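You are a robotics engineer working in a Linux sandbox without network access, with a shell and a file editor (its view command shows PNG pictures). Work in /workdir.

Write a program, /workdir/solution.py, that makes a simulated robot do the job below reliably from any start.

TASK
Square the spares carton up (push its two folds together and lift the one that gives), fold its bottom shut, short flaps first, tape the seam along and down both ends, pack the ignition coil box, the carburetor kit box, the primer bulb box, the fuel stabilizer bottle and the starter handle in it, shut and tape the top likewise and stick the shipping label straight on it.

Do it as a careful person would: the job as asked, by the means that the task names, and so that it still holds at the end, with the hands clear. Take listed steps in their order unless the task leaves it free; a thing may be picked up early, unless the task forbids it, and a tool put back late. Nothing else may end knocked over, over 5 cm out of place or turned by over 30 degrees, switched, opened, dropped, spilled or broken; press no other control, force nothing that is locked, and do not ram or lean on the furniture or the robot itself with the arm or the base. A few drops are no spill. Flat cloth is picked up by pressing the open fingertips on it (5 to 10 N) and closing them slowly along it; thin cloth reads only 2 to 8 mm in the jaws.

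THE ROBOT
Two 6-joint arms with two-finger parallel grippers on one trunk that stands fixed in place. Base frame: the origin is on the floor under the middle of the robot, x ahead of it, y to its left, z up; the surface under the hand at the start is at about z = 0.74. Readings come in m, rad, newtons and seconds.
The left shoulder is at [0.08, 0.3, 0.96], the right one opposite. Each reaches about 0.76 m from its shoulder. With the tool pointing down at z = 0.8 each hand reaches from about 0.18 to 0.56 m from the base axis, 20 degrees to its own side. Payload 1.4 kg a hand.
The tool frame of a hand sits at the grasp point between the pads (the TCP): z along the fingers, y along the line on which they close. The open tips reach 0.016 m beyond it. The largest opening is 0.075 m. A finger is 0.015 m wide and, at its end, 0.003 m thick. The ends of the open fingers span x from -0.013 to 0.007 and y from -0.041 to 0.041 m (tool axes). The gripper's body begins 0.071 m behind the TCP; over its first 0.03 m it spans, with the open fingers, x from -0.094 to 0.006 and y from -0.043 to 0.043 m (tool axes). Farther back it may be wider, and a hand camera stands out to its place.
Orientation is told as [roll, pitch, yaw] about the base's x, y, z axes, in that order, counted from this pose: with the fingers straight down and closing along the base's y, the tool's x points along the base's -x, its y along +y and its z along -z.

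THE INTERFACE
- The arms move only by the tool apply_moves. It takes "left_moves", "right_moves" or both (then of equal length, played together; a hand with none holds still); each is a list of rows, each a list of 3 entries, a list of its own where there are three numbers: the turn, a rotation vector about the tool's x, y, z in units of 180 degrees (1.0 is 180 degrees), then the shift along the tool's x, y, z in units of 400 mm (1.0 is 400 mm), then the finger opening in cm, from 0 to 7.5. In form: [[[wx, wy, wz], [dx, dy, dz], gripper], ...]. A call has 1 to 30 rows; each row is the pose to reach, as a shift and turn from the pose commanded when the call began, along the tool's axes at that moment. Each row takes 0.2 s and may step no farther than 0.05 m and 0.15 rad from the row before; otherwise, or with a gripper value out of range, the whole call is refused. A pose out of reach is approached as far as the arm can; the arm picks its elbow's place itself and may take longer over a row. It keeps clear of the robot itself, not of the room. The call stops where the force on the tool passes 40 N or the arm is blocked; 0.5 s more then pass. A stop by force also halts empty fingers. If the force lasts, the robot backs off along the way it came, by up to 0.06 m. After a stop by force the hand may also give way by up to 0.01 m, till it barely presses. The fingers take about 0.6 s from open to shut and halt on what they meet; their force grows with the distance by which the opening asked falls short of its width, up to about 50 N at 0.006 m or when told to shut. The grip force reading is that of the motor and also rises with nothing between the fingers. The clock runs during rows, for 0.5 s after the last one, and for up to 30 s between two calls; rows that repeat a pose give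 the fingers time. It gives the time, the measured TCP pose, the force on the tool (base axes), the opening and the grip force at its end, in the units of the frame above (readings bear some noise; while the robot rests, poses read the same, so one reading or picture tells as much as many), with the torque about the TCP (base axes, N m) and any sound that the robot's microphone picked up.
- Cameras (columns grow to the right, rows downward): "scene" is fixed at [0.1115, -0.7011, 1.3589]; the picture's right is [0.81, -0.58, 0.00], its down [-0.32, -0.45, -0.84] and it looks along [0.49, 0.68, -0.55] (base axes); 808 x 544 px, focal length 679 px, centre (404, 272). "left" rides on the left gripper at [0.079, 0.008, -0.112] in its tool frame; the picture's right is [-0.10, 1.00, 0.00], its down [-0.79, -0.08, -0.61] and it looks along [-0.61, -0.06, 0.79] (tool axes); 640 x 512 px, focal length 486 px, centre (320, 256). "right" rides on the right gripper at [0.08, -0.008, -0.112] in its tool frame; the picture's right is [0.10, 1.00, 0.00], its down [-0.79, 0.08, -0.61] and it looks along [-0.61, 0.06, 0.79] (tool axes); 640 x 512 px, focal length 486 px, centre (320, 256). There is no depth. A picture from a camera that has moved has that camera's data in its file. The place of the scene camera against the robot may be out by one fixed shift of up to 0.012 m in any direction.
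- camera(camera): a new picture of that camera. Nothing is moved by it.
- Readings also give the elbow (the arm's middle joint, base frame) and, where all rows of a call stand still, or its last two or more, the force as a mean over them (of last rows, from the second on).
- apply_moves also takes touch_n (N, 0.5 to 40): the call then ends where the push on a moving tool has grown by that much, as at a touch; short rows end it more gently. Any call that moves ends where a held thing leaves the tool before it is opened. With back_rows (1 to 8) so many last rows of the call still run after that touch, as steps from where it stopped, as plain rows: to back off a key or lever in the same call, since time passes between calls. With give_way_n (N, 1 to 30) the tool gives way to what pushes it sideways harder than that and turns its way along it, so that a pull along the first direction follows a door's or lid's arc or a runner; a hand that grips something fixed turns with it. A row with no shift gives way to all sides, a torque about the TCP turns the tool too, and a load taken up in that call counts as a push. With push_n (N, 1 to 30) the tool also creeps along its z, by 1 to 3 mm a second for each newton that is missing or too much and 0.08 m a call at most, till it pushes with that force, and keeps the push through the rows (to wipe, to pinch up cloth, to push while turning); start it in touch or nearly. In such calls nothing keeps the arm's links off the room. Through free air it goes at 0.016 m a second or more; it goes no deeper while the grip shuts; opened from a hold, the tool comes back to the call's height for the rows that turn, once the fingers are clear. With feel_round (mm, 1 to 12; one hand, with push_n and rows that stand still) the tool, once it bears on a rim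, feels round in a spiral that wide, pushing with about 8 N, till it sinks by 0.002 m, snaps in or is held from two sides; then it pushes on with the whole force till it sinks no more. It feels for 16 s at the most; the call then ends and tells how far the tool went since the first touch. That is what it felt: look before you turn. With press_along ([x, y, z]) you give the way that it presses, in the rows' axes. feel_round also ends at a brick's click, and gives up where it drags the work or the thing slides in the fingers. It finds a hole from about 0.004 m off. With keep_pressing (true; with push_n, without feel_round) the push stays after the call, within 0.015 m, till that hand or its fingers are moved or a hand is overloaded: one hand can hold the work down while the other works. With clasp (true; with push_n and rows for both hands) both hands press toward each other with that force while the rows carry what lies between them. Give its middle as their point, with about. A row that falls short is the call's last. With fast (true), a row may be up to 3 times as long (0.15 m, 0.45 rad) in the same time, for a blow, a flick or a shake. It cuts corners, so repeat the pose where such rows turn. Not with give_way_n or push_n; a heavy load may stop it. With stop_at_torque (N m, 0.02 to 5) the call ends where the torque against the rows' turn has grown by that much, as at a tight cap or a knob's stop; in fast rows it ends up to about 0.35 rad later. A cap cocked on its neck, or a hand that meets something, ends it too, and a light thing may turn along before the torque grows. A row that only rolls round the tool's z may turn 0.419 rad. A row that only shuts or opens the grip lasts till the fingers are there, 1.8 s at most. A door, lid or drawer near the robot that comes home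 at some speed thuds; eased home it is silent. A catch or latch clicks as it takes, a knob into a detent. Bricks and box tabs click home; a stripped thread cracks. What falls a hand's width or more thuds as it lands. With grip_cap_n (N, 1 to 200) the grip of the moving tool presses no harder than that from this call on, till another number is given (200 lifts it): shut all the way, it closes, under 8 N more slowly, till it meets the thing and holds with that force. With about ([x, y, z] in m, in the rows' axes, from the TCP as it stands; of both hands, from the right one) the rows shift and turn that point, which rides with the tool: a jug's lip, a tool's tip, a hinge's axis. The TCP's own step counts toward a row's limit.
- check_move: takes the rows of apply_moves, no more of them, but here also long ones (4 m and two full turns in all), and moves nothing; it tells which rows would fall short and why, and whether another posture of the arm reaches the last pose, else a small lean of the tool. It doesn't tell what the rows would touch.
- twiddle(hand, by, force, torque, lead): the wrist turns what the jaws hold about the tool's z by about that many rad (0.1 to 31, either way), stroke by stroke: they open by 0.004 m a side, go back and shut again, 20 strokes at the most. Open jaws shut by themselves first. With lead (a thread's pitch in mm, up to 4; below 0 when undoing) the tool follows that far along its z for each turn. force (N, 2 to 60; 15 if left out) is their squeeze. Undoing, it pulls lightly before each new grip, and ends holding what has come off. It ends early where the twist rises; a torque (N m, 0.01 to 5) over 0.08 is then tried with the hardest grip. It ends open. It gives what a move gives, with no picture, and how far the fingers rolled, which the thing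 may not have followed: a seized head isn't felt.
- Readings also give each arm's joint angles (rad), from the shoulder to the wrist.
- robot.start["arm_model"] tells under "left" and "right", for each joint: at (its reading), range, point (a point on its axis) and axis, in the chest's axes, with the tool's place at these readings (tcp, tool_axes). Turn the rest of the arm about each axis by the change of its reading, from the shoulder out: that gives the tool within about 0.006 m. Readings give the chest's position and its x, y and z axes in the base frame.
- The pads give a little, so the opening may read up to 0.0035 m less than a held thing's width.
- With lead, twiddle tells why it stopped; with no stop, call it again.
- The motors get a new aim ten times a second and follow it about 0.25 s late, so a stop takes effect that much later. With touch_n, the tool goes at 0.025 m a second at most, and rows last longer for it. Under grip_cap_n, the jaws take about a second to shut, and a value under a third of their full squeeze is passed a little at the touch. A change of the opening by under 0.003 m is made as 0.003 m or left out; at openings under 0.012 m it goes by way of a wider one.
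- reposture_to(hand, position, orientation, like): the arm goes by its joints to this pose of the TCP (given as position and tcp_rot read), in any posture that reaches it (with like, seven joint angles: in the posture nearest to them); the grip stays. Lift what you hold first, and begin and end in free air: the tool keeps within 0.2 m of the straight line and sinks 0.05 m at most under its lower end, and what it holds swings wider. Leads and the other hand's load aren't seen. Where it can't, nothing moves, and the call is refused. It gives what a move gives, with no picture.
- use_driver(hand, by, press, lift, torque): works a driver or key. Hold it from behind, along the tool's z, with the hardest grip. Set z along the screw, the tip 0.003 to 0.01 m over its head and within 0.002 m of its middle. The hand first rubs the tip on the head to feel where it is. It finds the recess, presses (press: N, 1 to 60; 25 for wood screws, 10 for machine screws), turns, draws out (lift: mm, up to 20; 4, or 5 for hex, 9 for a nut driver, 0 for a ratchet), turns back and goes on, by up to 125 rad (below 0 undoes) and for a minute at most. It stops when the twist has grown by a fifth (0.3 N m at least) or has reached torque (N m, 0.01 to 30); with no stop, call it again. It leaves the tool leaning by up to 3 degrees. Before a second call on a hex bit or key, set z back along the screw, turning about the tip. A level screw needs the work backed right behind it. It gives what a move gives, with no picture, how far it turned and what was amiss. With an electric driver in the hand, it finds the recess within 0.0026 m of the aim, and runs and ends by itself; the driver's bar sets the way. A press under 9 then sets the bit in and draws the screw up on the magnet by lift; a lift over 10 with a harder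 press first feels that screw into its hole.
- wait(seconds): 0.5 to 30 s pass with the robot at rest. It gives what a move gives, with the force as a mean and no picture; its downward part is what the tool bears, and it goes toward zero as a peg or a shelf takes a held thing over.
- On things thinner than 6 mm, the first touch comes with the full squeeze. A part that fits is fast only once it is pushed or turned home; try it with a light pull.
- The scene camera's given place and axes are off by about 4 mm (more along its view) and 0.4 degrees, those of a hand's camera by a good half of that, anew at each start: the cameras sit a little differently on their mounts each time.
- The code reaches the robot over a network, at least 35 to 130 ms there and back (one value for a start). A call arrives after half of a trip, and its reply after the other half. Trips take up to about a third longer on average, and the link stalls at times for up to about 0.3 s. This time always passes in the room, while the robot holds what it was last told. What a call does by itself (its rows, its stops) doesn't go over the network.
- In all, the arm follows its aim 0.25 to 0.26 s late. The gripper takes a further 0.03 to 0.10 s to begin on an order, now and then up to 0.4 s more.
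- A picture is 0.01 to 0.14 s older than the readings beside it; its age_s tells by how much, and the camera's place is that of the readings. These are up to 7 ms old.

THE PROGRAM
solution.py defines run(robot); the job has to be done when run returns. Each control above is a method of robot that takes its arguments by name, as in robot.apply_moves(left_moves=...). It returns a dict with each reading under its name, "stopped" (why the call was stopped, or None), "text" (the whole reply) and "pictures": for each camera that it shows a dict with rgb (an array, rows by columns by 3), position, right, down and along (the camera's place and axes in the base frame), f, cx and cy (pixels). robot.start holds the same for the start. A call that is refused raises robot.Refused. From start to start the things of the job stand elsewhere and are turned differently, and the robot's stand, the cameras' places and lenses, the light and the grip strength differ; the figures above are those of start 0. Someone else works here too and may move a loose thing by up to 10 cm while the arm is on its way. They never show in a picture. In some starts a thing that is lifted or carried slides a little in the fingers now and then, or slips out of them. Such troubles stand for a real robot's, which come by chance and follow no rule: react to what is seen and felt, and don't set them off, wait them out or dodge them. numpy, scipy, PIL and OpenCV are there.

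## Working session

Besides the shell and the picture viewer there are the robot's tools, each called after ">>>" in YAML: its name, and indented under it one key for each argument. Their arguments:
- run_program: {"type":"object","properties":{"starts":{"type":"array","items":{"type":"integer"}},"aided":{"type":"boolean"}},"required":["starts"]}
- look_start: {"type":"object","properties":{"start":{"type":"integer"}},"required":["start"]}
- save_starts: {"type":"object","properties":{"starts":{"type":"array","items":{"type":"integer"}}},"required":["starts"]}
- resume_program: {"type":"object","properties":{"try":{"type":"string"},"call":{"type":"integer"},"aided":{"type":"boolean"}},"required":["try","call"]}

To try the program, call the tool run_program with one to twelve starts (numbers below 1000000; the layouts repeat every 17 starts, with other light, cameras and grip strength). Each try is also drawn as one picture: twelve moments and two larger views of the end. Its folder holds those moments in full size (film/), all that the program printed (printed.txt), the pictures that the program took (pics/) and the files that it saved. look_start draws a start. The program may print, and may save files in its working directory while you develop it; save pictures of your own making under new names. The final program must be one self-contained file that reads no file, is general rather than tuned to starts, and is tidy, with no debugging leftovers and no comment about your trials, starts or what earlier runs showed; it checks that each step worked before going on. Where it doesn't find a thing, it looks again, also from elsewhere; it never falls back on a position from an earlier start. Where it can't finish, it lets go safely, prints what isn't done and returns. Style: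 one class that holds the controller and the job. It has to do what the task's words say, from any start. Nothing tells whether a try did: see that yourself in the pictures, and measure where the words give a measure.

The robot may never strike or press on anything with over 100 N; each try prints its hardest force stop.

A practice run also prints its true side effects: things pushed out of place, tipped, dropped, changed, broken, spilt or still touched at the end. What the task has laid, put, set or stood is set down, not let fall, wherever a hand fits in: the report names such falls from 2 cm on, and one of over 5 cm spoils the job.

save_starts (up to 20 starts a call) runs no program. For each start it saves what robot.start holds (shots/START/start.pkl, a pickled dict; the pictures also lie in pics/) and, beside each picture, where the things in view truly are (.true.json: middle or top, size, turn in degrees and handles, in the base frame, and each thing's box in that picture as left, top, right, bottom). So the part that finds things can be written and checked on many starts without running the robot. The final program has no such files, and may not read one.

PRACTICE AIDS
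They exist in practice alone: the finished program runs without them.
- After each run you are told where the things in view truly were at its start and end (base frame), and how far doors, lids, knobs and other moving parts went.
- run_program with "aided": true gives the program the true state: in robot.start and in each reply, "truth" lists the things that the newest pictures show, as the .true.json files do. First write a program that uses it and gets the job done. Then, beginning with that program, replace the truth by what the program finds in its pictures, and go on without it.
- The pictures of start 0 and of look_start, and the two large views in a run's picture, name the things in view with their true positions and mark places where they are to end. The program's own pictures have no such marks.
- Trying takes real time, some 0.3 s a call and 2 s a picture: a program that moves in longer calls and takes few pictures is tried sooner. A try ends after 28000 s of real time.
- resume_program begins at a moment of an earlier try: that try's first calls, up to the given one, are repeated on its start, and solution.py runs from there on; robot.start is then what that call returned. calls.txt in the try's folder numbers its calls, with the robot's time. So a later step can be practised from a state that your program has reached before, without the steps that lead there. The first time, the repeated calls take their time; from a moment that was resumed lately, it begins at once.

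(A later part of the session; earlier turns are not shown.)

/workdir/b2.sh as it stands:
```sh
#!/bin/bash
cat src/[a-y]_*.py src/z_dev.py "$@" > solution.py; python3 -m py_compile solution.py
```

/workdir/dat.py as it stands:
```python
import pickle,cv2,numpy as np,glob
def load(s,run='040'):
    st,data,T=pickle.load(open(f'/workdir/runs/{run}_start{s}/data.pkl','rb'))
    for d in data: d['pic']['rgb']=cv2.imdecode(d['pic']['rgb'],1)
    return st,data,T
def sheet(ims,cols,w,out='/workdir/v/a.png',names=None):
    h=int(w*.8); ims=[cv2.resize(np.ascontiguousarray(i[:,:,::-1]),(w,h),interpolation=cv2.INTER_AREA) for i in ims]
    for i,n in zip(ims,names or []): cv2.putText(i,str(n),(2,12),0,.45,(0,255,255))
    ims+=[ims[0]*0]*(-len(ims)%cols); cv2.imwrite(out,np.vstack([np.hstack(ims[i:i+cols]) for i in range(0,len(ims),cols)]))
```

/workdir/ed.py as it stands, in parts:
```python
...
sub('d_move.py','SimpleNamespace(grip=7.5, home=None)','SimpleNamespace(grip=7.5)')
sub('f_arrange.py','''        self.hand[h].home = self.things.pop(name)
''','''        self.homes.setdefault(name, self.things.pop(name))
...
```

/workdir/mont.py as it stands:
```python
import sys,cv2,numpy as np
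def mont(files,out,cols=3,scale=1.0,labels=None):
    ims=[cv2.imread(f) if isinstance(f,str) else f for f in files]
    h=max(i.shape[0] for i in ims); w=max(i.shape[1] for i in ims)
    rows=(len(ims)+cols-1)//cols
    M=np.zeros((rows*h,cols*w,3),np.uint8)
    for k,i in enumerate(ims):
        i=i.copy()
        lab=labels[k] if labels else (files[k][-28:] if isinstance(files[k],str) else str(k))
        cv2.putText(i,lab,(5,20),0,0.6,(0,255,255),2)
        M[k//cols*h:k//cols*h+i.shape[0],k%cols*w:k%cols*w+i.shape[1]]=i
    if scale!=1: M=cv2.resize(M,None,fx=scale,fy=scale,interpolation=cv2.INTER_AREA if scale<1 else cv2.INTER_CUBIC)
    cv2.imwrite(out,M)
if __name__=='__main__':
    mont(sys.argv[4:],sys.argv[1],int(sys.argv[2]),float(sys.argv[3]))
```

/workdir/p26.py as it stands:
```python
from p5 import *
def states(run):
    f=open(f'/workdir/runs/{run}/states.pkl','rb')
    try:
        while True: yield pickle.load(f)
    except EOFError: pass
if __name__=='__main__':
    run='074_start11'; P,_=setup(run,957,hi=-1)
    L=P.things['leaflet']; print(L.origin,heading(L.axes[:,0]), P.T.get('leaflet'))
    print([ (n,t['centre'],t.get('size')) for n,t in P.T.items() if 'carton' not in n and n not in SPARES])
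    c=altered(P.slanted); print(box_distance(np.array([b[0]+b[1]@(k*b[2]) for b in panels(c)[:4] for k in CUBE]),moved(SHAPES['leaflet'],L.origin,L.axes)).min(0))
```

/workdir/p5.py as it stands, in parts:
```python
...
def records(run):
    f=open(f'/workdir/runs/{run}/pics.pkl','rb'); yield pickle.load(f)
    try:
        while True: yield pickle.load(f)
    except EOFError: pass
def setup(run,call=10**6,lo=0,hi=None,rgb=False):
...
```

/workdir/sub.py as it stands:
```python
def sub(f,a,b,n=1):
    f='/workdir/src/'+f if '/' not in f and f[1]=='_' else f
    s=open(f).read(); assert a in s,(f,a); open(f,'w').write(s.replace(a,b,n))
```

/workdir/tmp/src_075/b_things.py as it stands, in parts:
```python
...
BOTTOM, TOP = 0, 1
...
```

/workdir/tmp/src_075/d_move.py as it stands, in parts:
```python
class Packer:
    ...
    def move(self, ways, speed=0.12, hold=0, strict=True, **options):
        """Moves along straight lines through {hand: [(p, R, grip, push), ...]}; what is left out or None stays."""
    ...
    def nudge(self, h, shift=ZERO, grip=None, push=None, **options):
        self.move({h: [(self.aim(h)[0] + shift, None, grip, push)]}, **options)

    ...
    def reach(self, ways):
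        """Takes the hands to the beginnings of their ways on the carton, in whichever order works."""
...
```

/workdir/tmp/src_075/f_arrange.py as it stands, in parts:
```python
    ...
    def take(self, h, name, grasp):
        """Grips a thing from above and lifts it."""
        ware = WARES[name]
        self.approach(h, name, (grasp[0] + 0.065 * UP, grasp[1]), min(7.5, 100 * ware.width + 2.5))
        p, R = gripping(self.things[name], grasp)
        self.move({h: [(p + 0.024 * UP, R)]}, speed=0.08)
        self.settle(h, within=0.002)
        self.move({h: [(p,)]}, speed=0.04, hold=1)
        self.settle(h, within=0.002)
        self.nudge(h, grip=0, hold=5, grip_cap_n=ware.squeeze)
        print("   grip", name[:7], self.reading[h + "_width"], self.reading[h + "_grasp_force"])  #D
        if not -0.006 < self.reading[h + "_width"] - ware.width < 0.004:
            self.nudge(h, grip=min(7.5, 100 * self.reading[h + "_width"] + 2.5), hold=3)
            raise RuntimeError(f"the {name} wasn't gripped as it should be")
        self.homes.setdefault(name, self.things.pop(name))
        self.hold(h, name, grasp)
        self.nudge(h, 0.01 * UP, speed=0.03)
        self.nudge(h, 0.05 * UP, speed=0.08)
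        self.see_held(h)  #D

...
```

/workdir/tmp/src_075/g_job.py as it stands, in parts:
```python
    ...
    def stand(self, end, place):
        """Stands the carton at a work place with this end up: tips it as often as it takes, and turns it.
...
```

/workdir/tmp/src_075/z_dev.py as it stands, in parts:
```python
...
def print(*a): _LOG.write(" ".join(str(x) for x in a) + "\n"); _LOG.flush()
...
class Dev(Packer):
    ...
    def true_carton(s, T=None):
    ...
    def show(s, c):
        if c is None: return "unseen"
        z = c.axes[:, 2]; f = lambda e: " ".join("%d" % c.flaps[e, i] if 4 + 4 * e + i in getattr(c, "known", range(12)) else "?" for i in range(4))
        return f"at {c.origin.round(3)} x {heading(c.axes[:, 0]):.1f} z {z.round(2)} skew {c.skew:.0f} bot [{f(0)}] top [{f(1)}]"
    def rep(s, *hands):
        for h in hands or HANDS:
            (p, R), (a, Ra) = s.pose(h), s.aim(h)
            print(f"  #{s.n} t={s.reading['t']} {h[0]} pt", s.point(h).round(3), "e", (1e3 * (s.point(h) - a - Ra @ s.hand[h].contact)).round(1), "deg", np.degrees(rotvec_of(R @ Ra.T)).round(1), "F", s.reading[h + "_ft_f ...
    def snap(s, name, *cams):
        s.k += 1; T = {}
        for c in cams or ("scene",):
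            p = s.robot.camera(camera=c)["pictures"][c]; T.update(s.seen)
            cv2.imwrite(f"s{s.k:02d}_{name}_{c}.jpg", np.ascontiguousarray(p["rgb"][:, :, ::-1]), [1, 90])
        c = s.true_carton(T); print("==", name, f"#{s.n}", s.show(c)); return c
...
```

```bash
cd /workdir; cat pv.py; cat p5.py; grep -n "" runs/075_start21/log.txt | sed -n '/MARK finding/,/MARK squaring/p' | cut -c1-200 | tail -22; python3 - <<'E'
import pickle
f=open('runs/075_start21/pics.pkl','rb'); pickle.load(f)
try:
    while True:
        r=pickle.load(f)
        if 160<=r['n']<=200: print(r['n'], r['source'], r['t'], [ (k.replace('spares carton',''), round(v.get('now',0))) for k,v in r['truth'].items() if 'carton' in k][:14])
except EOFError: pass
E
```

```text
"""pv.py cols width  run:call:cam[:x0,y0,x1,y1] ..."""
from p5 import *
ims=[]
for a in sys.argv[3:]:
    run,n,cam,*crop=a.split(':'); it=records(run.replace('_','_start')); next(it)
    d=min((d for d in it if d['source']==cam and abs(d['n']-int(n))<40),key=lambda d:abs(d['n']-int(n)))
    im=cv2.imdecode(d['png'],1)[:,:,::-1].copy()
    if crop: x0,y0,x1,y1=map(int,crop[0].split(',')); im=im[y0:y1,x0:x1]
    w=int(sys.argv[2]); im=cv2.resize(im,(w,w*im.shape[0]//im.shape[1]),interpolation=cv2.INTER_CUBIC if w>im.shape[1] else cv2.INTER_AREA)
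    cv2.putText(im,f"{run} #{d['n']}",(4,16),0,.55,(0,255,255),2); ims.append(im)
import mont; mont.mont(ims,'v/a.png',int(sys.argv[1]),1,['']*len(ims))
"""offline harness on pics.pkl / states.pkl"""
import glob,sys,time,os,pickle
os.chdir('/workdir')
from dat import sheet
exec(''.join(open(f).read() for f in sorted(glob.glob('/workdir/src/[a-z]_*.py'))))
class Rob:
    rows=0; Refused=Exception
def records(run):
    f=open(f'/workdir/runs/{run}/pics.pkl','rb'); yield pickle.load(f)
    try:
        while True: yield pickle.load(f)
    except EOFError: pass
def setup(run,call=10**6,lo=0,hi=None,rgb=False):
    it=records(run); r=Rob(); r.start=next(it); os.makedirs('tmp/p',exist_ok=True); os.chdir('tmp/p'); P=Dev(r,state=(run,call)); os.chdir('/workdir'); pics=[]
    P.save=lambda:0
    for d in it:
        if not lo<=d['n']<=(hi or call): continue
        p=SimpleNamespace(**d); im=cv2.imdecode(p.png,1)
        hid=shadow(p,p.cover); hid[410:]|=p.source in HANDS; p.image=develop(im,hid); pics.append(p)
        if rgb: p.rgb=im
        del p.png
    P.place_cameras(pics)
    if run<'072' and pics: P.learn_tints(pics)
    else:
        for p in pics: balance(p,P.tints[p.source])
    return P,pics
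def draw(P,p,name,thing,size=None,mag=1):
    im=cv2.resize(p.rgb,None,fx=mag,fy=mag,interpolation=cv2.INTER_CUBIC); U=[]
    for b,c in parts_of(name,thing):
        w,pl,px,nm=outline(p,b,P.obstacles(name,'unknown'))
        if not len(w): continue
        sc=p.focal/max(norm(b[0][0]-p.eye),.15); off,vis=find_edges(p,c,px,nm,max(3,round(.006*sc))); U+=list(px[vis])
        for u,o,v in zip(px,off,vis):
            if v: cv2.circle(im,tuple((u*mag*16-8).astype(int)),24,(0,255,0) if abs(o)<max(2,.003*sc) else (255,0,255),-1,cv2.LINE_AA,4)
    if len(U)<8: return None
    if size is None: return im
    c=(np.min(U,0)+np.max(U,0))/2*mag; s=int(max(np.ptp(U,axis=0).max()*1.3,size)*mag)
    return cv2.getRectSubPix(im,(int(s*1.25),s),tuple(c))
43:   find fuel st #139 1 6 mm -1.2 deg 0.91 43 | 18 14 mm -179.7 deg 0.83 41
44:   drag plan carton [0. 0. 0.] [0. 0. 0.] -0.14
45:   astray []
46:  #151 t=279.9 l pt [0.379 0.158 0.743] e [ 6.3 -2.4  2.8] deg [ 0.4 -1.5 -0.4] F [-1.2, 3.5, 4.2] w 0.0 30.7
47:  #151 t=279.9 r pt [ 0.429 -0.194  0.744] e [ 1.7 -7.1  1.6] deg [-0.5 -0.2 -0.4] F [0.9, -1.8, -0.6] w 0.0 39.7
48:   lift 2: r 0.1531 skew 4 [-2.5 19.  -3. ] [4.5 1.1 1.8]
49:   lift 10: r 0.1532 skew 11 [-2.8 18.2 -2.7] [4.5 1.4 1.6]
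50:   lift 25: r 0.1528 skew 26 [-3.1 16.4 -6.9] [5.1 0.9 2. ]
51:   lift 45: r 0.1531 skew 46 [-2.3 11.2 -9.5] [4.9 0.8 1.7]
52:   lift 70: r 0.1533 skew 69 [-2.   6.3 -9.5] [6.  0.7 2.5]
53:   lift 100: r 0.1549 skew 96 [ -2.1   2.8 -16.5] [6.9 2.1 2.5]
54:== handover #159 at [0.39  0.071 0.82 ] x -80.9 z [0.99 0.16 0.02] skew 100 bot [1 0 0 0] top [? 0 ? 0]
55:  #159 t=295.2 l pt [0.38  0.159 0.743] e [6.9 2.1 2.4] deg [-0.2 -1.5  0.5] F [0.7, -0.3, 5.8] w 0.0 30.9
56:  #159 t=295.2 r pt [ 0.404 -0.024  0.891] e [14.4 -9.5  1.5] deg [-1.6 -3.1 -0.7] F [1.9, -0.3, 9.0] w 0.0 39.1
57:== alone #163 at [0.391 0.073 0.817] x -80.7 z [0.99 0.16 0.  ] skew 101 bot [1 0 0 0] top [? 0 0 0]
58:  #163 t=301.8 l pt [0.373 0.098 0.897] e [1.4 0.5 3.7] deg [-0.3 -0.7  0.1] F [0.6, 0.2, 13.6] w 0.0 30.8
59:  #163 t=301.8 r pt [ 0.406 -0.02   0.891] e [16.2 -5.6  1. ] deg [-1.6 -4.1 -0.4] F [1.2, 2.3, 8.2] w 0.0 39.6
60:== over #165 at [0.38  0.106 0.816] x -79.0 z [ 0.98  0.19 -0.  ] skew 135 bot [? 0 0 0] top [? 0 0 0]
61:  #165 t=306.6 l pt [0.35  0.186 0.825] e [-8.8  5.8 -9. ] deg [ 1.5  1.7 -0.1] F [-0.9, 1.1, 1.3] w 0.0 31.0
62:  #165 t=306.6 r pt [ 0.398 -0.035  0.911] e [ 6.  -5.9  3.6] deg [-0.  -0.7 -0.3] F [0.3, 1.1, -0.9] w 0.0 39.1
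63:   find carton #172 0 -9 -0 mm -2.6 deg sk 88/88 0.94 198 | -50 -17 -0 mm -2.2 deg sk 88/88 0.53 174
64:MARK squaring the carton up call 172 t 318.4 cpu 46
169 left 316.4 [('', 0), (' back wall', 92), (' back bottom flap', 0), (' back top flap', 0), (' right wall', 88), (' right bottom flap', 0), (' right top flap', 0), (' left wall', 88), (' left bottom flap', 0), (' front bottom flap', 1)]
171 right 318.4 [('', 0), (' back bottom flap', 0), (' back wall', 92), (' right bottom flap', 0), (' left bottom flap', 0), (' left wall', 88), (' right wall', 88), (' back top flap', 0), (' left top flap', 0), (' front bottom flap', 1)]
172 scene 318.4 [('', 0), (' back bottom flap', 0), (' back wall', 92), (' right bottom flap', 0), (' left bottom flap', 0), (' left wall', 88), (' right wall', 88), (' back top flap', 0), (' left top flap', 0), (' front bottom flap', 1)]
175 scene 330.2 [('', 0), (' right wall', 88), (' left wall', 88), (' right bottom flap', 0), (' left bottom flap', 0), (' left top flap', 0), (' right top flap', 0), (' back wall', 92), (' back bottom flap', 0), (' front bottom flap', 1)]
176 left 330.2 [('', 0), (' right wall', 88), (' left wall', 88), (' right bottom flap', 0), (' left bottom flap', 0), (' left top flap', 0), (' right top flap', 0), (' back wall', 92), (' back bottom flap', 0), (' front bottom flap', 1)]
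177 right 330.2 [('', 0), (' right wall', 88), (' left wall', 88), (' right bottom flap', 0), (' left bottom flap', 0), (' left top flap', 0), (' right top flap', 0), (' back wall', 92), (' back bottom flap', 0), (' front bottom flap', 1)]
182 left 343.1 [('', 0), (' right wall', 84), (' right top flap', 0), (' right bottom flap', 0), (' front top flap', 0), (' front bottom flap', 1), (' back wall', 96), (' back top flap', 1), (' back bottom flap', 1), (' left wall', 84)]
184 right 345.6 [('', 0), (' front top flap', 0), (' right top flap', 0), (' left top flap', 0), (' left wall', 84), (' right wall', 84), (' front bottom flap', 1), (' left bottom flap', 0), (' right bottom flap', 0)]
185 scene 345.6 [('', 0), (' front top flap', 0), (' right top flap', 0), (' left top flap', 0), (' left wall', 84), (' right wall', 84), (' front bottom flap', 1), (' left bottom flap', 0), (' right bottom flap', 0)]
188 scene 356.3 [('', 0), (' right wall', 84), (' left wall', 84), (' right top flap', 0), (' left top flap', 0), (' right bottom flap', 0), (' left bottom flap', 0), (' back wall', 96), (' back top flap', 1), (' front top flap', 0)]
189 left 356.3 [('', 0), (' right wall', 84), (' left wall', 84), (' right top flap', 0), (' left top flap', 0), (' right bottom flap', 0), (' left bottom flap', 0), (' back wall', 96), (' back top flap', 1), (' front top flap', 0)]
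190 right 356.3 [('', 0), (' right wall', 84), (' left wall', 84), (' right top flap', 0), (' left top flap', 0), (' right bottom flap', 0), (' left bottom flap', 0), (' back wall', 96), (' back top flap', 1), (' front top flap', 0)]
195 left 369.2 [('', 0), (' right wall', 85), (' right top flap', 0), (' right bottom flap', 0), (' back wall', 95), (' back top flap', 1), (' front top flap', 0), (' back bottom flap', 1), (' front bottom flap', 1), (' left top flap', 0)]
197 right 372.2 [('', 0), (' right top flap', 0), (' left top flap', 0), (' back top flap', 1), (' right wall', 85), (' left wall', 85), (' back wall', 95), (' front top flap', 0), (' right bottom flap', 0), (' left bottom flap', 0)]
198 scene 372.2 [('', 0), (' right top flap', 0), (' left top flap', 0), (' back top flap', 1), (' right wall', 85), (' left wall', 85), (' back wall', 95), (' front top flap', 0), (' right bottom flap', 0), (' left bottom flap', 0)]
```

```bash
cd /workdir; cat > p29.py <<'E'
from p5 import *
for call in (172,178,181,186,191,199):
    P,pics=setup('075_start21',call,lo=call-1,hi=call-1)
    print(call,'believed',P.show(P.carton),'| maybe',[P.show(m) for m in P.maybe])
it=records('075_start21'); next(it)
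for d in it:
    if d['n'] in (171,182,189,195):
        print(d['n'],P.show(P.true_carton(d['truth'])))
E
python3 p29.py; python3 pv.py 3 520 075_21:172:scene 075_21:175:scene 075_21:185:scene 075_21:188:scene 075_21:198:scene 075_21:182:left
```

```text
172 believed at [0.397 0.006 0.818] x -80.6 z [0.99 0.16 0.  ] skew 88 bot [0 0 0 0] top [0 0 0 0] | maybe []
178 believed at [0.397 0.006 0.818] x -80.6 z [0.99 0.16 0.  ] skew 88 bot [0 0 0 0] top [0 0 0 0] | maybe ['at [0.39  0.    0.863] x -90.0 z [ 0. -0. -1.] skew 88 bot [0 0 0 0] top [0 0 0 0]']
181 believed at [0.39  0.    0.863] x -90.0 z [ 0. -0. -1.] skew 88 bot [0 0 0 0] top [0 0 0 0] | maybe ['at [0.397 0.006 0.818] x -80.6 z [0.99 0.16 0.  ] skew 88 bot [0 0 0 0] top [0 0 0 0]']
186 believed at [ 0.386 -0.002  0.818] x -85.9 z [1.   0.07 0.  ] skew 95 bot [0 0 0 0] top [0 0 0 0] | maybe []
191 believed at [ 0.386 -0.002  0.818] x -85.9 z [1.   0.07 0.  ] skew 95 bot [0 0 0 0] top [0 0 0 0] | maybe ['at [0.39  0.    0.863] x -90.0 z [ 0.  0. -1.] skew 95 bot [0 0 0 0] top [0 0 0 0]']
199 believed at [ 0.391 -0.001  0.863] x -93.5 z [ 0. -0. -1.] skew 95 bot [2 -2 -1 -2] top [0 1 1 0] | maybe []
171 at [0.398 0.01  0.819] x -79.7 z [0.98 0.18 0.  ] skew 88 bot [1 0 0 0] top [? ? 0 0]
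182 at [0.386 0.001 0.818] x -85.5 z [-1.   -0.08  0.  ] skew 84 bot [1 0 0 ?] top [0 0 1 ?]
189 at [0.385 0.001 0.818] x -85.4 z [-1.   -0.08  0.  ] skew 84 bot [? 0 ? 0] top [0 0 1 0]
195 at [0.388 0.004 0.864] x -92.8 z [-0.  0.  1.] skew 85 bot [1 0 0 ?] top [0 0 1 0]
```

View /workdir/v/a.png

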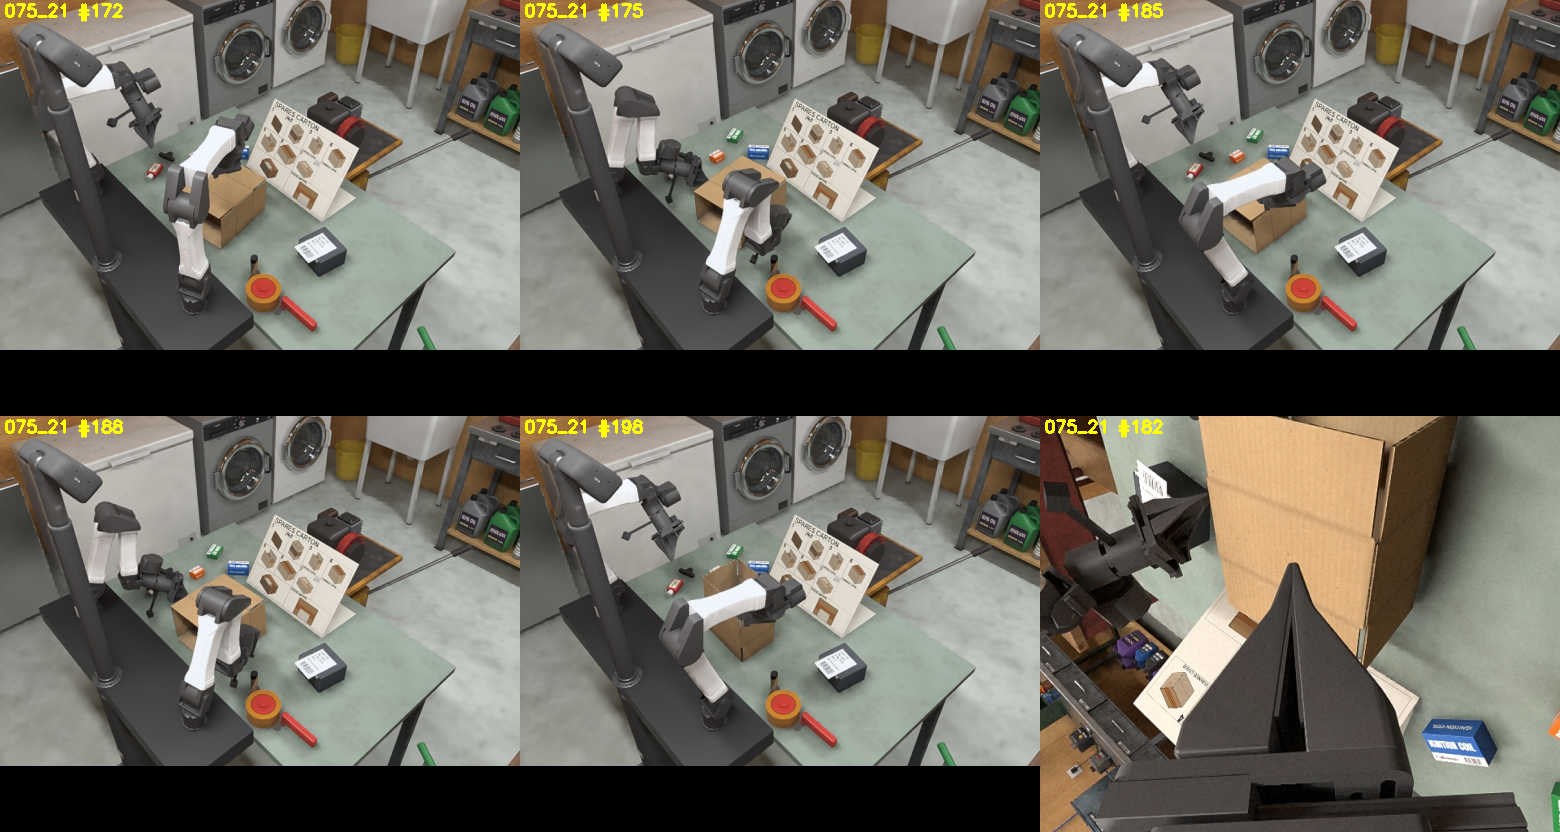

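```bash
cd /workdir; for r in runs/07[2-5]_start*; do echo -n "$(basename $r | sed s/_start/_/): "; sed -n '/MARK finding/,/MARK folding the bottom.s short/p' $r/log.txt | grep "find carton" | sed 's/|.*//' | grep -o "sk [0-9]*/[0-9]*" | sed 's/sk //' | grep -v "^[0-9]/" | tr '\n' ' '; echo; done; cat p27.py
```

```text
072_0: 45/46 45/46 46/46 
072_13: 89/89 91/92 91/91 90/91 
072_3: 26/33 35/33 25/32 34/32 24/32 20/32 21/29 16/29 21/30 16/30 20/30 20/30 16/30 20/31 30/31 19/31 29/31 18/31 33/31 17/31 27/31 27/30 28/30 29/30 32/30 15/30 15/30 15/30 31/30 15/30 30/30 47/30 15/30 
072_5: 88/88 88/88 88/88 88/88 
072_8: 31/30 45/45 47/46 46/46 47/46 22/23 
072_9: 88/88 88/88 83/83 88/87 88/87 
073_0: 87/88 87/88 89/88 88/88 88/87 
073_1: 88/88 87/87 90/89 89/89 89/89 
073_10: 88/88 88/88 90/90 90/90 89/90 
073_11: 55/55 55/55 55/55 55/55 12/12 11/11 88/88 88/88 86/86 88/87 87/87 
073_13: 89/88 92/93 91/92 91/91 
073_2: 87/87 92/91 89/90 89/89 
073_3: 62/61 61/61 14/14 14/14 88/89 89/89 92/91 91/90 90/90 
073_4: 89/88 91/90 91/90 90/90 
073_6: 89/89 88/89 89/88 89/88 89/88 
073_7: 54/53 53/53 54/53 53/53 11/11 11/11 50/50 
073_8: 88/89 93/92 92/92 91/91 
073_9: 88/88 88/88 88/88 87/88 
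074_1: 89/90 93/93 91/91 91/91 
074_10: 88/89 86/86 89/89 89/89 89/89 
074_11: 89/89 89/88 89/89 88/88 
074_12: 
074_14: 89/89 88/89 89/88 89/88 87/87 
074_16: 90/90 87/89 88/88 88/88 88/88 
074_3: 89/89 89/89 91/91 90/89 89/89 
074_4: 88/88 88/88 88/88 88/88 
074_5: 90/90 88/89 89/89 89/89 89/88 
074_6: 88/88 87/87 89/88 88/88 88/87 
074_7: 89/88 88/88 84/84 87/87 88/87 
074_8: 90/90 89/89 89/89 88/88 
075_17: 89/89 93/92 92/91 90/90 
075_18: 89/89 91/91 91/91 91/90 
075_19: 90/90 92/91 90/90 90/90 
075_21: 88/88 95/84 95/85 93/87 92/87 
075_23: 88/89 88/88 89/89 89/89 89/89 
075_25: 89/89 89/89 89/89 89/89 
075_26: 88/89 89/88 89/88 89/88 90/88 89/88 92/91 92/91 
075_27: 88/89 89/89 89/89 88/89 88/89 
075_28: 88/88 89/90 88/89 88/88 
075_29: 89/90 94/93 89/89 87/87 88/87 
075_30: 88/89 88/88 88/88 88/88 88/88 
075_31: 87/88 89/88 88/88 89/88 
from p26 import *
import sys
for run in sorted(glob.glob(f'runs/{sys.argv[1]}_start*')):
    run=run[5:]; L=open(f'runs/{run}/log.txt').read()
    ev=[(float(m[1]),float(m[2]),float(m[3]),m[4],int(m[5])) for m in re.finditer(r"carry \[ *(\S+) +(\S+?) *\] (\S+) .*?array\(\[ *(\S+),.*?\n(?:.*\n)*?.*find carton #(\d+)",L)]
    S=[(n,b) for n,b in states(run)]; out=''
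    for x,y,hd,nx,n in ev[:11]:
        c=next((pickle.loads(b)['carton'] for k,b in S if k>n),None)
        if c: out+=" %s%.0f:(%.0f,%.0f,%.0f)"%('E' if abs(float(nx))>.5 else 'L',hd%180,1e3*(c.origin[0]-x),1e3*(c.origin[1]-y),wrap(heading(c.axes[:,0])-hd,180))
    print(run[9:],out)
```

```bash
cd /workdir; sed -n '/MARK packing the primer/,$p' runs/075_start25/log.txt | cut -c1-250 | head -40
```

```text
MARK packing the primer bulb box call 590 t 988.7 cpu 80
   move plan starter left 0.0 0.0 -5.0 0.01 10.0 7.0 0.96
   approach starter -8 11 mm 0.9 deg -> -7 5 mm 1.5 deg dz -2 0.96 51 [np.float64(0.22), np.float64(0.55)]
  STOP 602 ['stopped in row 1 (left hand): the force on the tool passed its limit at 43 N (the readings are from after the stop); the commanded pose is now the measured one']
Trouble: stopped in row 1 (left hand): the force on the tool passed its limit at 43 N (the readings are from after the stop); the commanded pose is now the measured one
    at move:839 < nudge:855 < take:1330 < transfer:1388 < pack:2067 #602
== trouble #603 at [ 0.401 -0.004  0.79 ] x -90.4 z [-0.  0.  1.] skew 88 bot [? 89 90 ?] top [1 -44 0 -47]
   find carton #611 -7 4 -0 mm 0.0 deg sk 88/88 0.79 365
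   find starter #611 50 208 mm 37.5 deg 0.00 39 | 123 120 mm -152.5 deg 0.00 34
   move plan starter left 0.0 0.0 -5.0 0.01 10.0 7.0 0.88
  TEXT 613 ['heard: thud, thud, thud']
   approach starter -369 -250 mm -128.5 deg -> -369 -250 mm -128.5 deg dz -2 0.0 54 [np.float64(0.0), np.float64(0.0)]
   find starter #617 -496 -144 mm 52.8 deg 0.42 38 | -513 -130 mm 131.6 deg 0.33 43
   find starter #620 -521 -138 mm -43.9 deg 0.36 96 | -496 -153 mm 32.9 deg 0.22 110
   find starter #625 -522 -138 mm -43.5 deg 0.32 165 | -527 -35 mm -87.1 deg 0.27 174
   find starter #629 -468 154 mm 176.2 deg 0.69 160 | -488 144 mm -42.9 deg 0.65 144
Trouble: the starter handle isn't to be seen
    at see:1292 < approach:1303 < take:1324 < transfer:1388 < pack:2067 #629
== trouble #630 at [ 0.401 -0.005  0.79 ] x -90.5 z [-0. -0.  1.] skew 88 bot [? ? ? ?] top [? -44 ? -47]
   find carton #638 -7 5 -0 mm -0.3 deg sk 88/88 0.81 361
   find starter #638 -474 -456 mm -139.2 deg 0.29 55 | -483 -450 mm -68.5 deg 0.24 41
   move plan starter left 0.0 0.0 -5.0 0.01 10.0 7.0 0.77
   approach starter -369 -250 mm -128.5 deg -> -369 -250 mm -128.5 deg dz -2 0.0 54 [np.float64(0.0), np.float64(0.0)]
   find starter #644 -474 -214 mm -138.1 deg 0.37 70 | -492 -236 mm -96.0 deg 0.34 65
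   find starter #648 -466 -231 mm 11.8 deg 0.32 97 | -474 -245 mm 88.6 deg 0.31 93
   find starter #651 -517 -82 mm -4.3 deg 0.34 125 | -487 -216 mm 60.5 deg 0.26 145
   find starter #655 -483 133 mm -45.2 deg 0.60 148 | -480 128 mm -46.1 deg 0.57 160
Trouble: the starter handle isn't to be seen
    at see:1292 < approach:1303 < take:1324 < transfer:1388 < pack:2067 #655
== trouble #656 at [ 0.401 -0.005  0.79 ] x -90.5 z [ 0. -0.  1.] skew 88 bot [? ? ? ?] top [? -44 0 -47]
   find carton #664 -7 5 -0 mm -0.2 deg sk 88/88 0.86 370
   find label f #664 -9 4 mm -1.8 deg 0.77 31
   find starter #664 -490 -425 mm -50.4 deg 0.32 31 | -494 -427 mm 11.3 deg 0.30 24
   move plan starter left 0.0 0.0 -5.0 0.01 10.0 7.0 0.53
   approach starter -369 -250 mm -128.5 deg -> -369 -250 mm -128.5 deg dz -2 0.0 55 [np.float64(0.0), np.float64(0.0)]
   find starter #670 -521 -255 mm 168.9 deg 0.47 26 | -515 -262 mm -91.4 deg 0.24 33
   find starter #674 -519 -254 mm 173.9 deg 0.43 35 | -517 -248 mm -179.0 deg 0.38 40
   find starter #677 -511 -215 mm -40.4 deg 0.34 115 | -521 -328 mm -60.8 deg 0.33 60
   find starter #681 -467 153 mm 176.2 deg 0.72 160 | -480 128 mm -45.6 deg 0.58 156
Trouble: the starter handle isn't to be seen
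```

```bash
cd /workdir; sed -n 1328,1332p solution.py; sed -n 596,604p runs/075_start25/calls.txt | cut -c1-330; grep -h "grip starter\|approach starter" runs/07[345]_start*/log.txt | cut -c1-110 | head -70; python3 pv.py 3 520 075_25:597:left 075_25:590:scene:200,100,600,400 075_25:611:scene:200,100,600,400
```

```text
        self.move({h: [(p,)]}, speed=0.04, hold=1)
        self.settle(h, within=0.002)
        self.nudge(h, grip=0, hold=5, grip_cap_n=ware.squeeze)
        print("   grip", name[:7], self.reading[h + "_width"], self.reading[h + "_grasp_force"])  #D
        if not -0.006 < self.reading[h + "_width"] - ware.width < 0.004:
596 999.4 s apply_moves
597 1000.5 s apply_moves
598 1001.9 s apply_moves
599 1003.0 s apply_moves
600 1004.1 s apply_moves
601 1005.1 s apply_moves
602 1007.2 s apply_moves
603 1007.4 s camera
604 1009.0 s apply_moves
   approach starter -7 -4 mm 1.4 deg -> -8 -5 mm 1.3 deg dz -1 0.93 44
   grip starter 0.0247 9.5
   approach starter -10 0 mm -0.5 deg -> -11 -4 mm 0.4 deg dz -4 0.97 62
   grip starter 0.025 12.6
   approach starter -8 -99 mm -4.4 deg -> -8 -99 mm -4.4 deg dz 0 0.0 66
   approach starter 0 -0 mm -0.3 deg -> -0 -1 mm -0.7 deg dz 1 1.0 66
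   grip starter 0.0267 15.4
   approach starter -2 5 mm -0.3 deg -> -1 -1 mm 0.1 deg dz -1 1.0 65
   grip starter 0.0285 1.2
   approach starter -6 -1 mm -0.9 deg -> -2 0 mm -0.4 deg dz 1 0.95 64
   grip starter 0.0276 15.3
   approach starter -9 -3 mm 1.1 deg -> -8 -6 mm -0.5 deg dz -2 0.65 48
   grip starter 0.0262 14.3
   approach starter -38 29 mm 19.0 deg -> -22 30 mm 21.7 deg dz 7 0.24 41
   approach starter 5 -10 mm 177.4 deg -> 3 -6 mm -179.9 deg dz -2 0.73 44
   grip starter 0.0 41.0
   approach starter 6 -10 mm 179.1 deg -> 6 -8 mm 179.8 deg dz -6 0.83 64
   grip starter 0.0 41.9
   approach starter 39 -18 mm -179.2 deg -> 39 -18 mm -179.2 deg dz -6 0.0 51
   approach starter -10 -4 mm 3.7 deg -> -7 -3 mm 0.6 deg dz -3 0.82 51
   grip starter 0.0259 13.5
   approach starter -9 -4 mm 0.5 deg -> -8 -6 mm -1.0 deg dz -1 0.95 66
   grip starter 0.0271 11.8
   approach starter -2 -2 mm -0.6 deg -> 0 -0 mm 1.5 deg dz -4 0.93 59
   grip starter 0.0265 15.6
   approach starter -10 -2 mm -0.2 deg -> -9 -4 mm -0.1 deg dz -1 0.98 60
   grip starter 0.0277 11.9
   approach starter -43 21 mm -1.5 deg -> -29 30 mm -1.9 deg dz 3 0.24 38
   approach starter -4 -6 mm -1.2 deg -> -2 -5 mm -1.3 deg dz -2 0.85 54
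   grip starter 0.0263 12.9
   approach starter 12 -62 mm -11.8 deg -> 12 -62 mm -11.8 deg dz -0 0.0 66
   approach starter 3 -5 mm -0.2 deg -> 6 -5 mm 0.9 deg dz 3 0.98 48
   grip starter 0.0267 10.5
   approach starter 3 -7 mm -3.2 deg -> 3 -6 mm 0.3 deg dz -2 0.98 60
   grip starter 0.0261 10.1
   approach starter -6 -2 mm 0.4 deg -> -4 -4 mm 1.9 deg dz -2 0.89 65
   grip starter 0.0272 12.6
   approach starter -6 5 mm 0.2 deg -> -5 4 mm 0.6 deg dz 4 0.97 68
   grip starter 0.0 39.9
   approach starter -9 3 mm 0.4 deg -> -6 6 mm 0.3 deg dz 3 0.98 65
   grip starter 0.0274 13.1
   approach starter -5 -17 mm 8.0 deg -> -8 5 mm 1.1 deg dz 5 0.94 65
   approach starter -5 -30 mm 6.1 deg -> -5 -30 mm 3.5 deg dz -0 0.33 23
   approach starter -2 -2 mm -0.9 deg -> -2 -4 mm -1.0 deg dz -1 0.98 51
   grip starter 0.026 11.6
   approach starter -4 -4 mm 0.0 deg -> -1 -2 mm -0.3 deg dz 1 0.98 47
   grip starter 0.0267 9.2
   approach starter -10 71 mm 122.1 deg -> -10 71 mm 122.1 deg dz 0 0.0 63
   approach starter -235 -552 mm 66.2 deg -> -241 -552 mm 65.8 deg dz 1 0.15 66
   approach starter -235 -552 mm 66.2 deg -> -239 -552 mm 66.2 deg dz 1 0.15 65
   approach starter -235 -552 mm 66.2 deg -> -237 -549 mm 64.2 deg dz 1 0.15 66
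   approach starter -6 6 mm 0.5 deg -> -6 8 mm 0.2 deg dz -1 0.93 55
   grip starter 0.025 13.1
   approach starter -3 -1 mm -0.1 deg -> -2 -1 mm 0.3 deg dz 2 0.98 63 [np.float64(0.51), np.float64(0.6)]
   grip starter 0.0432 21.9
   approach starter 0 -1 mm -1.0 deg -> -1 2 mm 0.4 deg dz -0 1.0 65 [np.float64(0.18), np.float64(0.59)]
   grip starter 0.0435 22.0
   approach starter -9 -3 mm 0.9 deg -> -7 -4 mm 0.1 deg dz -3 1.0 65 [np.float64(0.41), np.float64(0.69)]
   grip starter 0.0435 21.5
   approach starter -7 -4 mm 0.0 deg -> -8 -2 mm 0.3 deg dz -3 1.0 65 [np.float64(0.32), np.float64(0.71)]
   grip starter 0.0435 21.7
   approach starter -9 -3 mm 0.4 deg -> -9 -3 mm -0.6 deg dz 0 0.98 63 [np.float64(0.33), np.float64(0.63)]
   grip starter 0.0435 25.9
   approach starter -12 -6 mm -1.0 deg -> -8 -1 mm 0.4 deg dz 1 0.98 63 [np.float64(0.31), np.float64(0.59)]
   grip starter 0.0433 25.9
   approach starter -4 -5 mm -1.1 deg -> -2 -7 mm -0.6 deg dz -0 0.93 68 [np.float64(0.33), np.float64(0.63)]
   grip starter 0.0435 21.6
   approach starter -8 3 mm 1.4 deg -> -8 1 mm 0.4 deg dz -1 1.0 65 [np.float64(0.48), np.float64(0.59)]
   grip starter 0.0434 21.0
   approach starter -11 1 mm 1.0 deg -> -10 3 mm 0.8 deg dz -2 1.0 63 [np.float64(0.21), np.float64(0.62)]
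```

View /workdir/v/a.png

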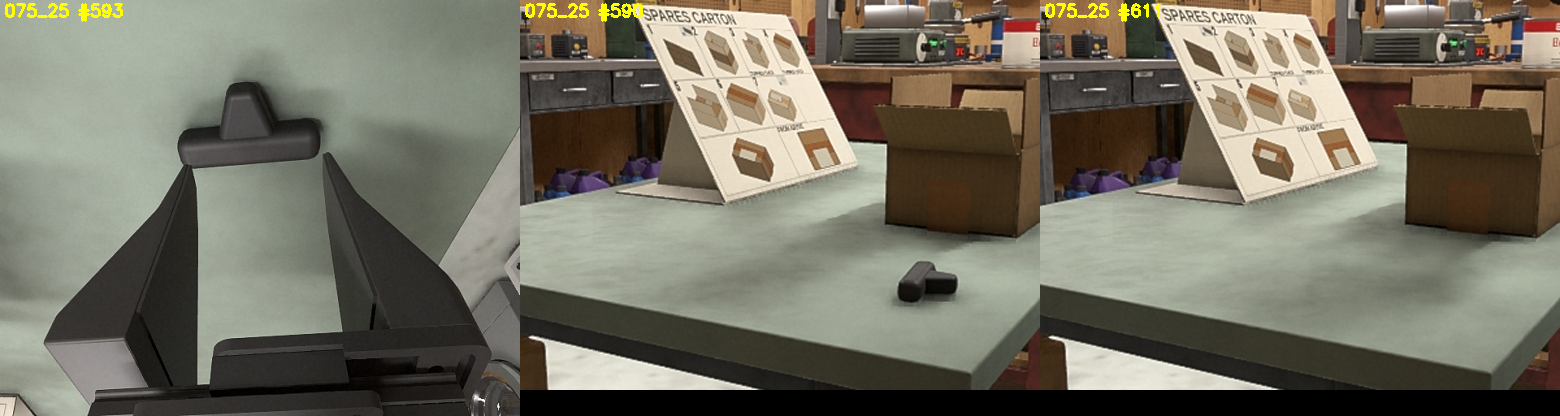

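```bash
cd /workdir; grep -h "grip starter" runs/075_start*/log.txt | tr '\n' ';'; echo; python3 - <<'E'
import pickle
f=open('runs/075_start25/pics.pkl','rb'); pickle.load(f)
try:
    while True:
        r=pickle.load(f)
        if 590<=r['n']<=620:
            t=r['truth'].get('starter handle'); print(r['n'], r['source'], r['t'], t and {k:t[k] for k in t if k in('centre','yaw','size','foot_top_z')})
except EOFError: pass
E
cat runs/075_start25/printed.txt | tail -5; ls runs/075_start25
```

```text
   grip starter 0.0246 12.1;   grip starter 0.0249 9.5;   grip starter 0.0256 9.3;   grip starter 0.0252 13.9;   grip starter 0.0279 15.6;   grip starter 0.0275 12.0;   grip starter 0.0259 11.8;   grip starter 0.0277 12.0;   grip starter 0.0278 13.6;   grip starter 0.0266 10.3;   grip starter 0.0264 10.3;   grip starter 0.0274 12.7;   grip starter 0.0277 13.4;   grip starter 0.0258 9.9;   grip starter 0.0267 12.2;   grip starter 0.0277 14.5;   grip starter 0.0258 9.5;   grip starter 0.0245 14.5;   grip starter 0.0263 13.8;   grip starter 0.0277 13.3;
590 scene 988.7 {'centre': [0.334, 0.343, 0.75], 'size': [0.078, 0.044, 0.02], 'yaw': -81.0, 'foot_top_z': [0.74, 0.76]}
593 left 995.8 {'centre': [0.334, 0.343, 0.75], 'size': [0.078, 0.044, 0.02], 'yaw': -81.0, 'foot_top_z': [0.74, 0.76]}
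608 left 1014.6 {'centre': [0.276, 0.14, 1.001], 'size': [0.078, 0.044, 0.02], 'yaw': -117.0, 'foot_top_z': [0.975, 1.026]}
610 right 1017.6 {'centre': [0.277, 0.14, 1.001], 'size': [0.078, 0.044, 0.02], 'yaw': -117.0, 'foot_top_z': [0.975, 1.027]}
611 scene 1017.6 {'centre': [0.277, 0.14, 1.001], 'size': [0.078, 0.044, 0.02], 'yaw': -117.0, 'foot_top_z': [0.975, 1.027]}
614 left 1023.6 {'centre': [0.696, 0.598, 0.01], 'size': [0.078, 0.044, 0.02], 'yaw': 49.0, 'foot_top_z': [0.0, 0.02]}
616 left 1026.1 {'centre': [0.696, 0.598, 0.01], 'size': [0.078, 0.044, 0.02], 'yaw': 49.0, 'foot_top_z': [0.0, 0.02]}
617 scene 1026.1 None
619 left 1032.0 None
620 scene 1032.0 None
calls.txt
film
film.png
log.txt
pics
pics.pkl
printed.txt
s01_handover_scene.jpg
s02_alone_scene.jpg
s03_over_scene.jpg
s04_bent_scene.jpg
s05_bent_scene.jpg
s06_bent_scene.jpg
s07_held_scene.jpg
s08_touch_scene.jpg
s09_half_scene.jpg
s10_bent_scene.jpg
s11_packed_right.jpg
s11_packed_scene.jpg
s12_packed_left.jpg
s12_packed_scene.jpg
s13_packed_left.jpg
s13_packed_scene.jpg
s14_packed_left.jpg
s14_packed_scene.jpg
s15_trouble_scene.jpg
s16_trouble_scene.jpg
s17_trouble_scene.jpg
s18_trouble_scene.jpg
s19_trouble_scene.jpg
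s20_trouble_scene.jpg
s21_trouble_scene.jpg
s22_end_scene.jpg
solution.py
states.pkl
```

```bash
cd /workdir; python3 - <<'E'
from sub import sub
sub('f_arrange.py','''        self.nudge(h, grip=0, hold=5, grip_cap_n=ware.squeeze)
''','''        self.nudge(h, grip=0, hold=5, strict=False, grip_cap_n=ware.squeeze)
''')
sub('f_arrange.py','''            self.nudge(h, grip=min(7.5, 100 * self.reading[h + "_width"] + 2.5), hold=3)
''','''            self.move({h: [(p, R), (p, R, min(7.5, 100 * self.reading[h + "_width"] + 2.5))]}, speed=0.04, hold=3, strict=False)
''')
E
sed -n '/MARK packing the primer/,$p' runs/075_start28/log.txt | cut -c1-200 | grep -v "  #\|held\|move plan" | head -90
```

```text
MARK packing the primer bulb box call 562 t 897.7 cpu 76
   approach starter -17 -1 mm 140.8 deg -> -17 -3 mm 138.1 deg dz -0 0.36 45 [np.float64(0.47), np.float64(0.36)]
   find starter #568 -32 -4 mm 71.4 deg 0.45 49 | -29 -22 mm 173.3 deg 0.42 45
   find starter #571 -9 -5 mm -3.7 deg 0.81 78 | -25 -20 mm -178.7 deg 0.47 81
Trouble: the starter handle wasn't where it had been
    at approach:1306 < take:1324 < transfer:1388 < bring:1542 < pack:2071 #571
== trouble #572 at [ 0.403 -0.002  0.79 ] x -90.0 z [-0. -0.  1.] skew 90 bot [? ? ? ?] top [? -44 ? -46]
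   find carton #580 -13 -1 -0 mm -0.2 deg sk 89/90 0.86 332
   approach starter -9 -5 mm -3.7 deg -> -10 -2 mm 0.2 deg dz 5 0.94 66 [np.float64(0.25), np.float64(0.7)]
   grip starter 0.0267 12.2
   approach starter -12 -3 mm 0.0 deg -> -10 -4 mm -0.4 deg dz 1 0.97 65 [np.float64(0.65), np.float64(0.77)]
   grip starter 0.0277 14.5
== packed #641 at [ 0.403 -0.002  0.79 ] x -89.9 z [0. 0. 1.] skew 90 bot [90 90 90 ?] top [1 -44 0 -46]
   find carton #646 -11 -1 -0 mm -0.5 deg sk 90/90 0.83 351
MARK packing the starter handle call 646 t 998.9 cpu 79
   plans [0.89, 0.81]
   sweep left -46 off 0.001 f 0.3 [ 0.5 -0.3 -0.8]
   sweep right -46 off 0.002 f 0.0 [ 0.   0.  -0.5]
   sweep left -19 off 0.002 f 0.1 [-0.  -0.1  1.6]
   sweep right -19 off 0.001 f 0.4 [-0.4  0.4  0.9]
   sweep left 6 off 0.002 f 1.6 [ 0.  -1.6 -0.1]
   sweep right 4 off 0.001 f 1.6 [ 0.1  1.6 -0.6]
   sweep left 29 off 0.002 f 2.4 [ 0.2 -2.  -1.3]
   sweep right 26 off 0.001 f 2.8 [ 0.2  2.1 -2.1]
   sweep left 50 off 0.002 f 3.9 [ 0.9 -2.3 -3.2]
   sweep right 45 off 0.002 f 5.3 [ 0.6  3.1 -4.4]
   sweep left 72 off 0.002 f 4.5 [ 0.2 -1.6 -4.2]
   sweep right 69 off 0.003 f 4.3 [-0.5  1.  -4.2]
   sweep left 92 off 0.001 f 5.0 [ 0.  -0.2 -5.1]
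   sweep right 91 off 0.003 f 3.5 [-0.9 -0.9 -3.5]
== bent #659 at [ 0.402 -0.002  0.79 ] x -90.1 z [-0.  0.  1.] skew 90 bot [90 ? 90 ?] top [1 89 0 91]
   find carton #666 -12 -1 -0 mm 0.2 deg sk 91/90 0.88 321 | -12 -1 -0 mm 0.2 deg sk 91/90 0.82 328
   find tape gu #666 -20 8 mm 0.9 deg 0.58 66 | -20 9 mm 0.9 deg 0.55 66
   plans [0.6, 0.62]
   sweep left 48 off 0.003 f 1.4 [ 0.2 -0.3 -1.6]
   sweep right 48 off 0.003 f 0.6 [ 0.2  0.3 -0.6]
   sweep left 70 off 0.003 f 2.4 [ 0.2 -0.5 -2.4]
   sweep right 70 off 0.004 f 2.8 [ 0.1  0.7 -2.7]
   sweep left 89 off 0.004 f 3.5 [ 0.1  0.2 -3.5]
   sweep right 90 off 0.004 f 3.9 [ 0.5 -0.1 -3.9]
   sweep left 89 off 0.004 f 3.5 [ 0.1  0.2 -3.5]
   sweep right 90 off 0.004 f 3.9 [ 0.5 -0.1 -3.9]
   sweep left 108 off 0.002 f 4.4 [-0.1  1.3 -4.2]
   sweep right 110 off 0.003 f 4.2 [ 0.4 -1.4 -4. ]
   sweep left 131 off 0.001 f 4.3 [-0.1  3.  -3.1]
   sweep right 132 off 0.003 f 4.5 [ 0.2 -2.9 -3.3]
   sweep left 146 off 0.001 f 5.1 [ 0.4  4.  -3.2]
   sweep right 136 off 0.003 f 7.2 [ 1.1 -4.4 -5.8]
   sweep left 147 off 0.001 f 5.2 [ 0.4  4.1 -3.2]
   sweep right 134 off 0.003 f 9.4 [ 1.2 -6.2 -7. ]
== bent #679 at [ 0.402 -0.002  0.79 ] x -90.1 z [-0.  0.  1.] skew 90 bot [90 89 90 89] top [? 130 0 142]
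   find carton #686 -11 -0 -0 mm 1.3 deg sk 91/90 0.89 334 | -11 -0 -0 mm 1.4 deg sk 91/90 0.88 337
MARK folding the top's short flaps call 686 t 1056.4 cpu 85
   carry [ 0.42 -0.02] -36 [-0. -0.  1.] 1.12 (array([-1., -0., -0.]), {'right': ((36), (58), (180), (0)), 'left': ((12), (52), (0), (0))})
   find carton #699 -11 -2 -0 mm -0.6 deg sk 90/90 0.83 320 | -37 -10 -0 mm -54.1 deg sk 91/90 0.21 276
   plans [0.7, 0.84]
   sweep left 2 off 0.001 f 0.3 [-0.5 -0.  -0.7]
   sweep right 1 off 0.003 f -0.0 [-0.1  0.  -0.2]
   sweep left 13 off 0.002 f 5.2 [-2.4 -3.9 -3.2]
   sweep right 17 off 0.002 f 5.7 [ 3.2  3.4 -4.4]
   sweep left 14 off 0.002 f 10.0 [-4.4 -7.5 -6.5]
   sweep right 21 off 0.014 f 10.4 [ 5.6  6.5 -6.7]
== bent #709 at [ 0.43  -0.019  0.79 ] x -38.3 z [0. 0. 1.] skew 90 bot [90 ? 90 ?] top [13 79 15 85]
   find carton #716 -9 -2 -0 mm -0.4 deg sk 90/90 0.90 282 | -9 -2 -0 mm -0.4 deg sk 90/90 0.89 282
Trouble: the long flaps didn't go down
    at shut_long:1908 < attempt:2206 #716
== trouble #717 at [ 0.429 -0.019  0.79 ] x -38.1 z [0. 0. 1.] skew 90 bot [90 ? 90 ?] top [1 78 4 85]
   find carton #725 -10 -2 -0 mm -0.3 deg sk 89/90 0.90 292
   find tape gu #725 -13 7 mm 1.7 deg 0.37 20 | -44 77 mm -140.8 deg 0.35 51
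   plans [0.61, 0.83]
   sweep left 2 off 0.001 f 0.0 [ 0.1 -0.1 -0. ]
   sweep right 5 off 0.002 f 0.8 [ 0.5  0.5 -1.5]
   sweep left 13 off 0.004 f 5.0 [-2.  -3.9 -3.4]
   sweep right 20 off 0.001 f 7.0 [ 3.5  4.1 -5.8]
   sweep left 13 off 0.003 f 9.1 [-3.3 -7.4 -6.5]
   sweep right 24 off 0.020 f 9.3 [ 5.1  6.2 -4.7]
== bent #736 at [ 0.431 -0.017  0.79 ] x -37.4 z [-0.  0.  1.] skew 90 bot [90 ? 90 ?] top [13 79 15 85]
   find carton #743 -11 -3 -0 mm -0.7 deg sk 89/90 0.91 278 | -11 -3 -0 mm -0.7 deg sk 89/90 0.90 278
   carry [0.39 0.  ] -90 [-0. -0.  1.] 0.89 (array([-1., -0., -0.]), {'right': ((36), (58), (180), (0)), 'left': ((18), (52), (0), (0))})
   find carton #756 -11 -1 -0 mm 0.3 deg sk 90/90 0.92 313 | 16 -17 -0 mm 46.3 deg sk 89/90 0.20 256
   plans [0.66, 0.67]
   sweep left 85 off 0.003 f 0.8 [ 0.3  0.  -0.8]
   sweep right 79 off 0.004 f 0.6 [ 0.2 -0.1 -0.7]
   sweep left 96 off 0.003 f 1.2 [ 0.3  0.2 -1.2]
   sweep right 95 off 0.004 f 1.5 [ 0.1 -0.2 -1.5]
   sweep left 96 off 0.003 f 1.2 [ 0.3  0.2 -1.2]
   sweep right 95 off 0.004 f 1.5 [ 0.1 -0.2 -1.5]
   sweep left 118 off 0.003 f 2.7 [ 0.3  0.7 -2.7]
   sweep right 117 off 0.004 f 3.1 [ 0.3 -1.  -3. ]
   sweep left 137 off 0.003 f 3.3 [ 0.7  1.7 -3. ]
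```

```bash
cd /workdir; cat > e33.py <<'E'
def run(robot):
    d = Dev(robot, state=('075_start21',172))
    def carry(plan):
        d.reach(plan.ways)
        for rows, speed, hold in ((slice(1, 3), 0.05, 1), (slice(3, -3), 0.1, 0), (slice(-3, None), 0.05, 0)):
            d.move({h: way[rows] for h, way in plan.ways.items()}, speed=speed, hold=hold)
            d.snap("c","scene","left","right"); d.rep()
        raise KeyError
    d.carry=carry
    try: d.stand(BOTTOM,d.across)
    except Exception: print(traceback.format_exc()[-200:])
E
./b2.sh e33.py
```

```text
(no output)
```

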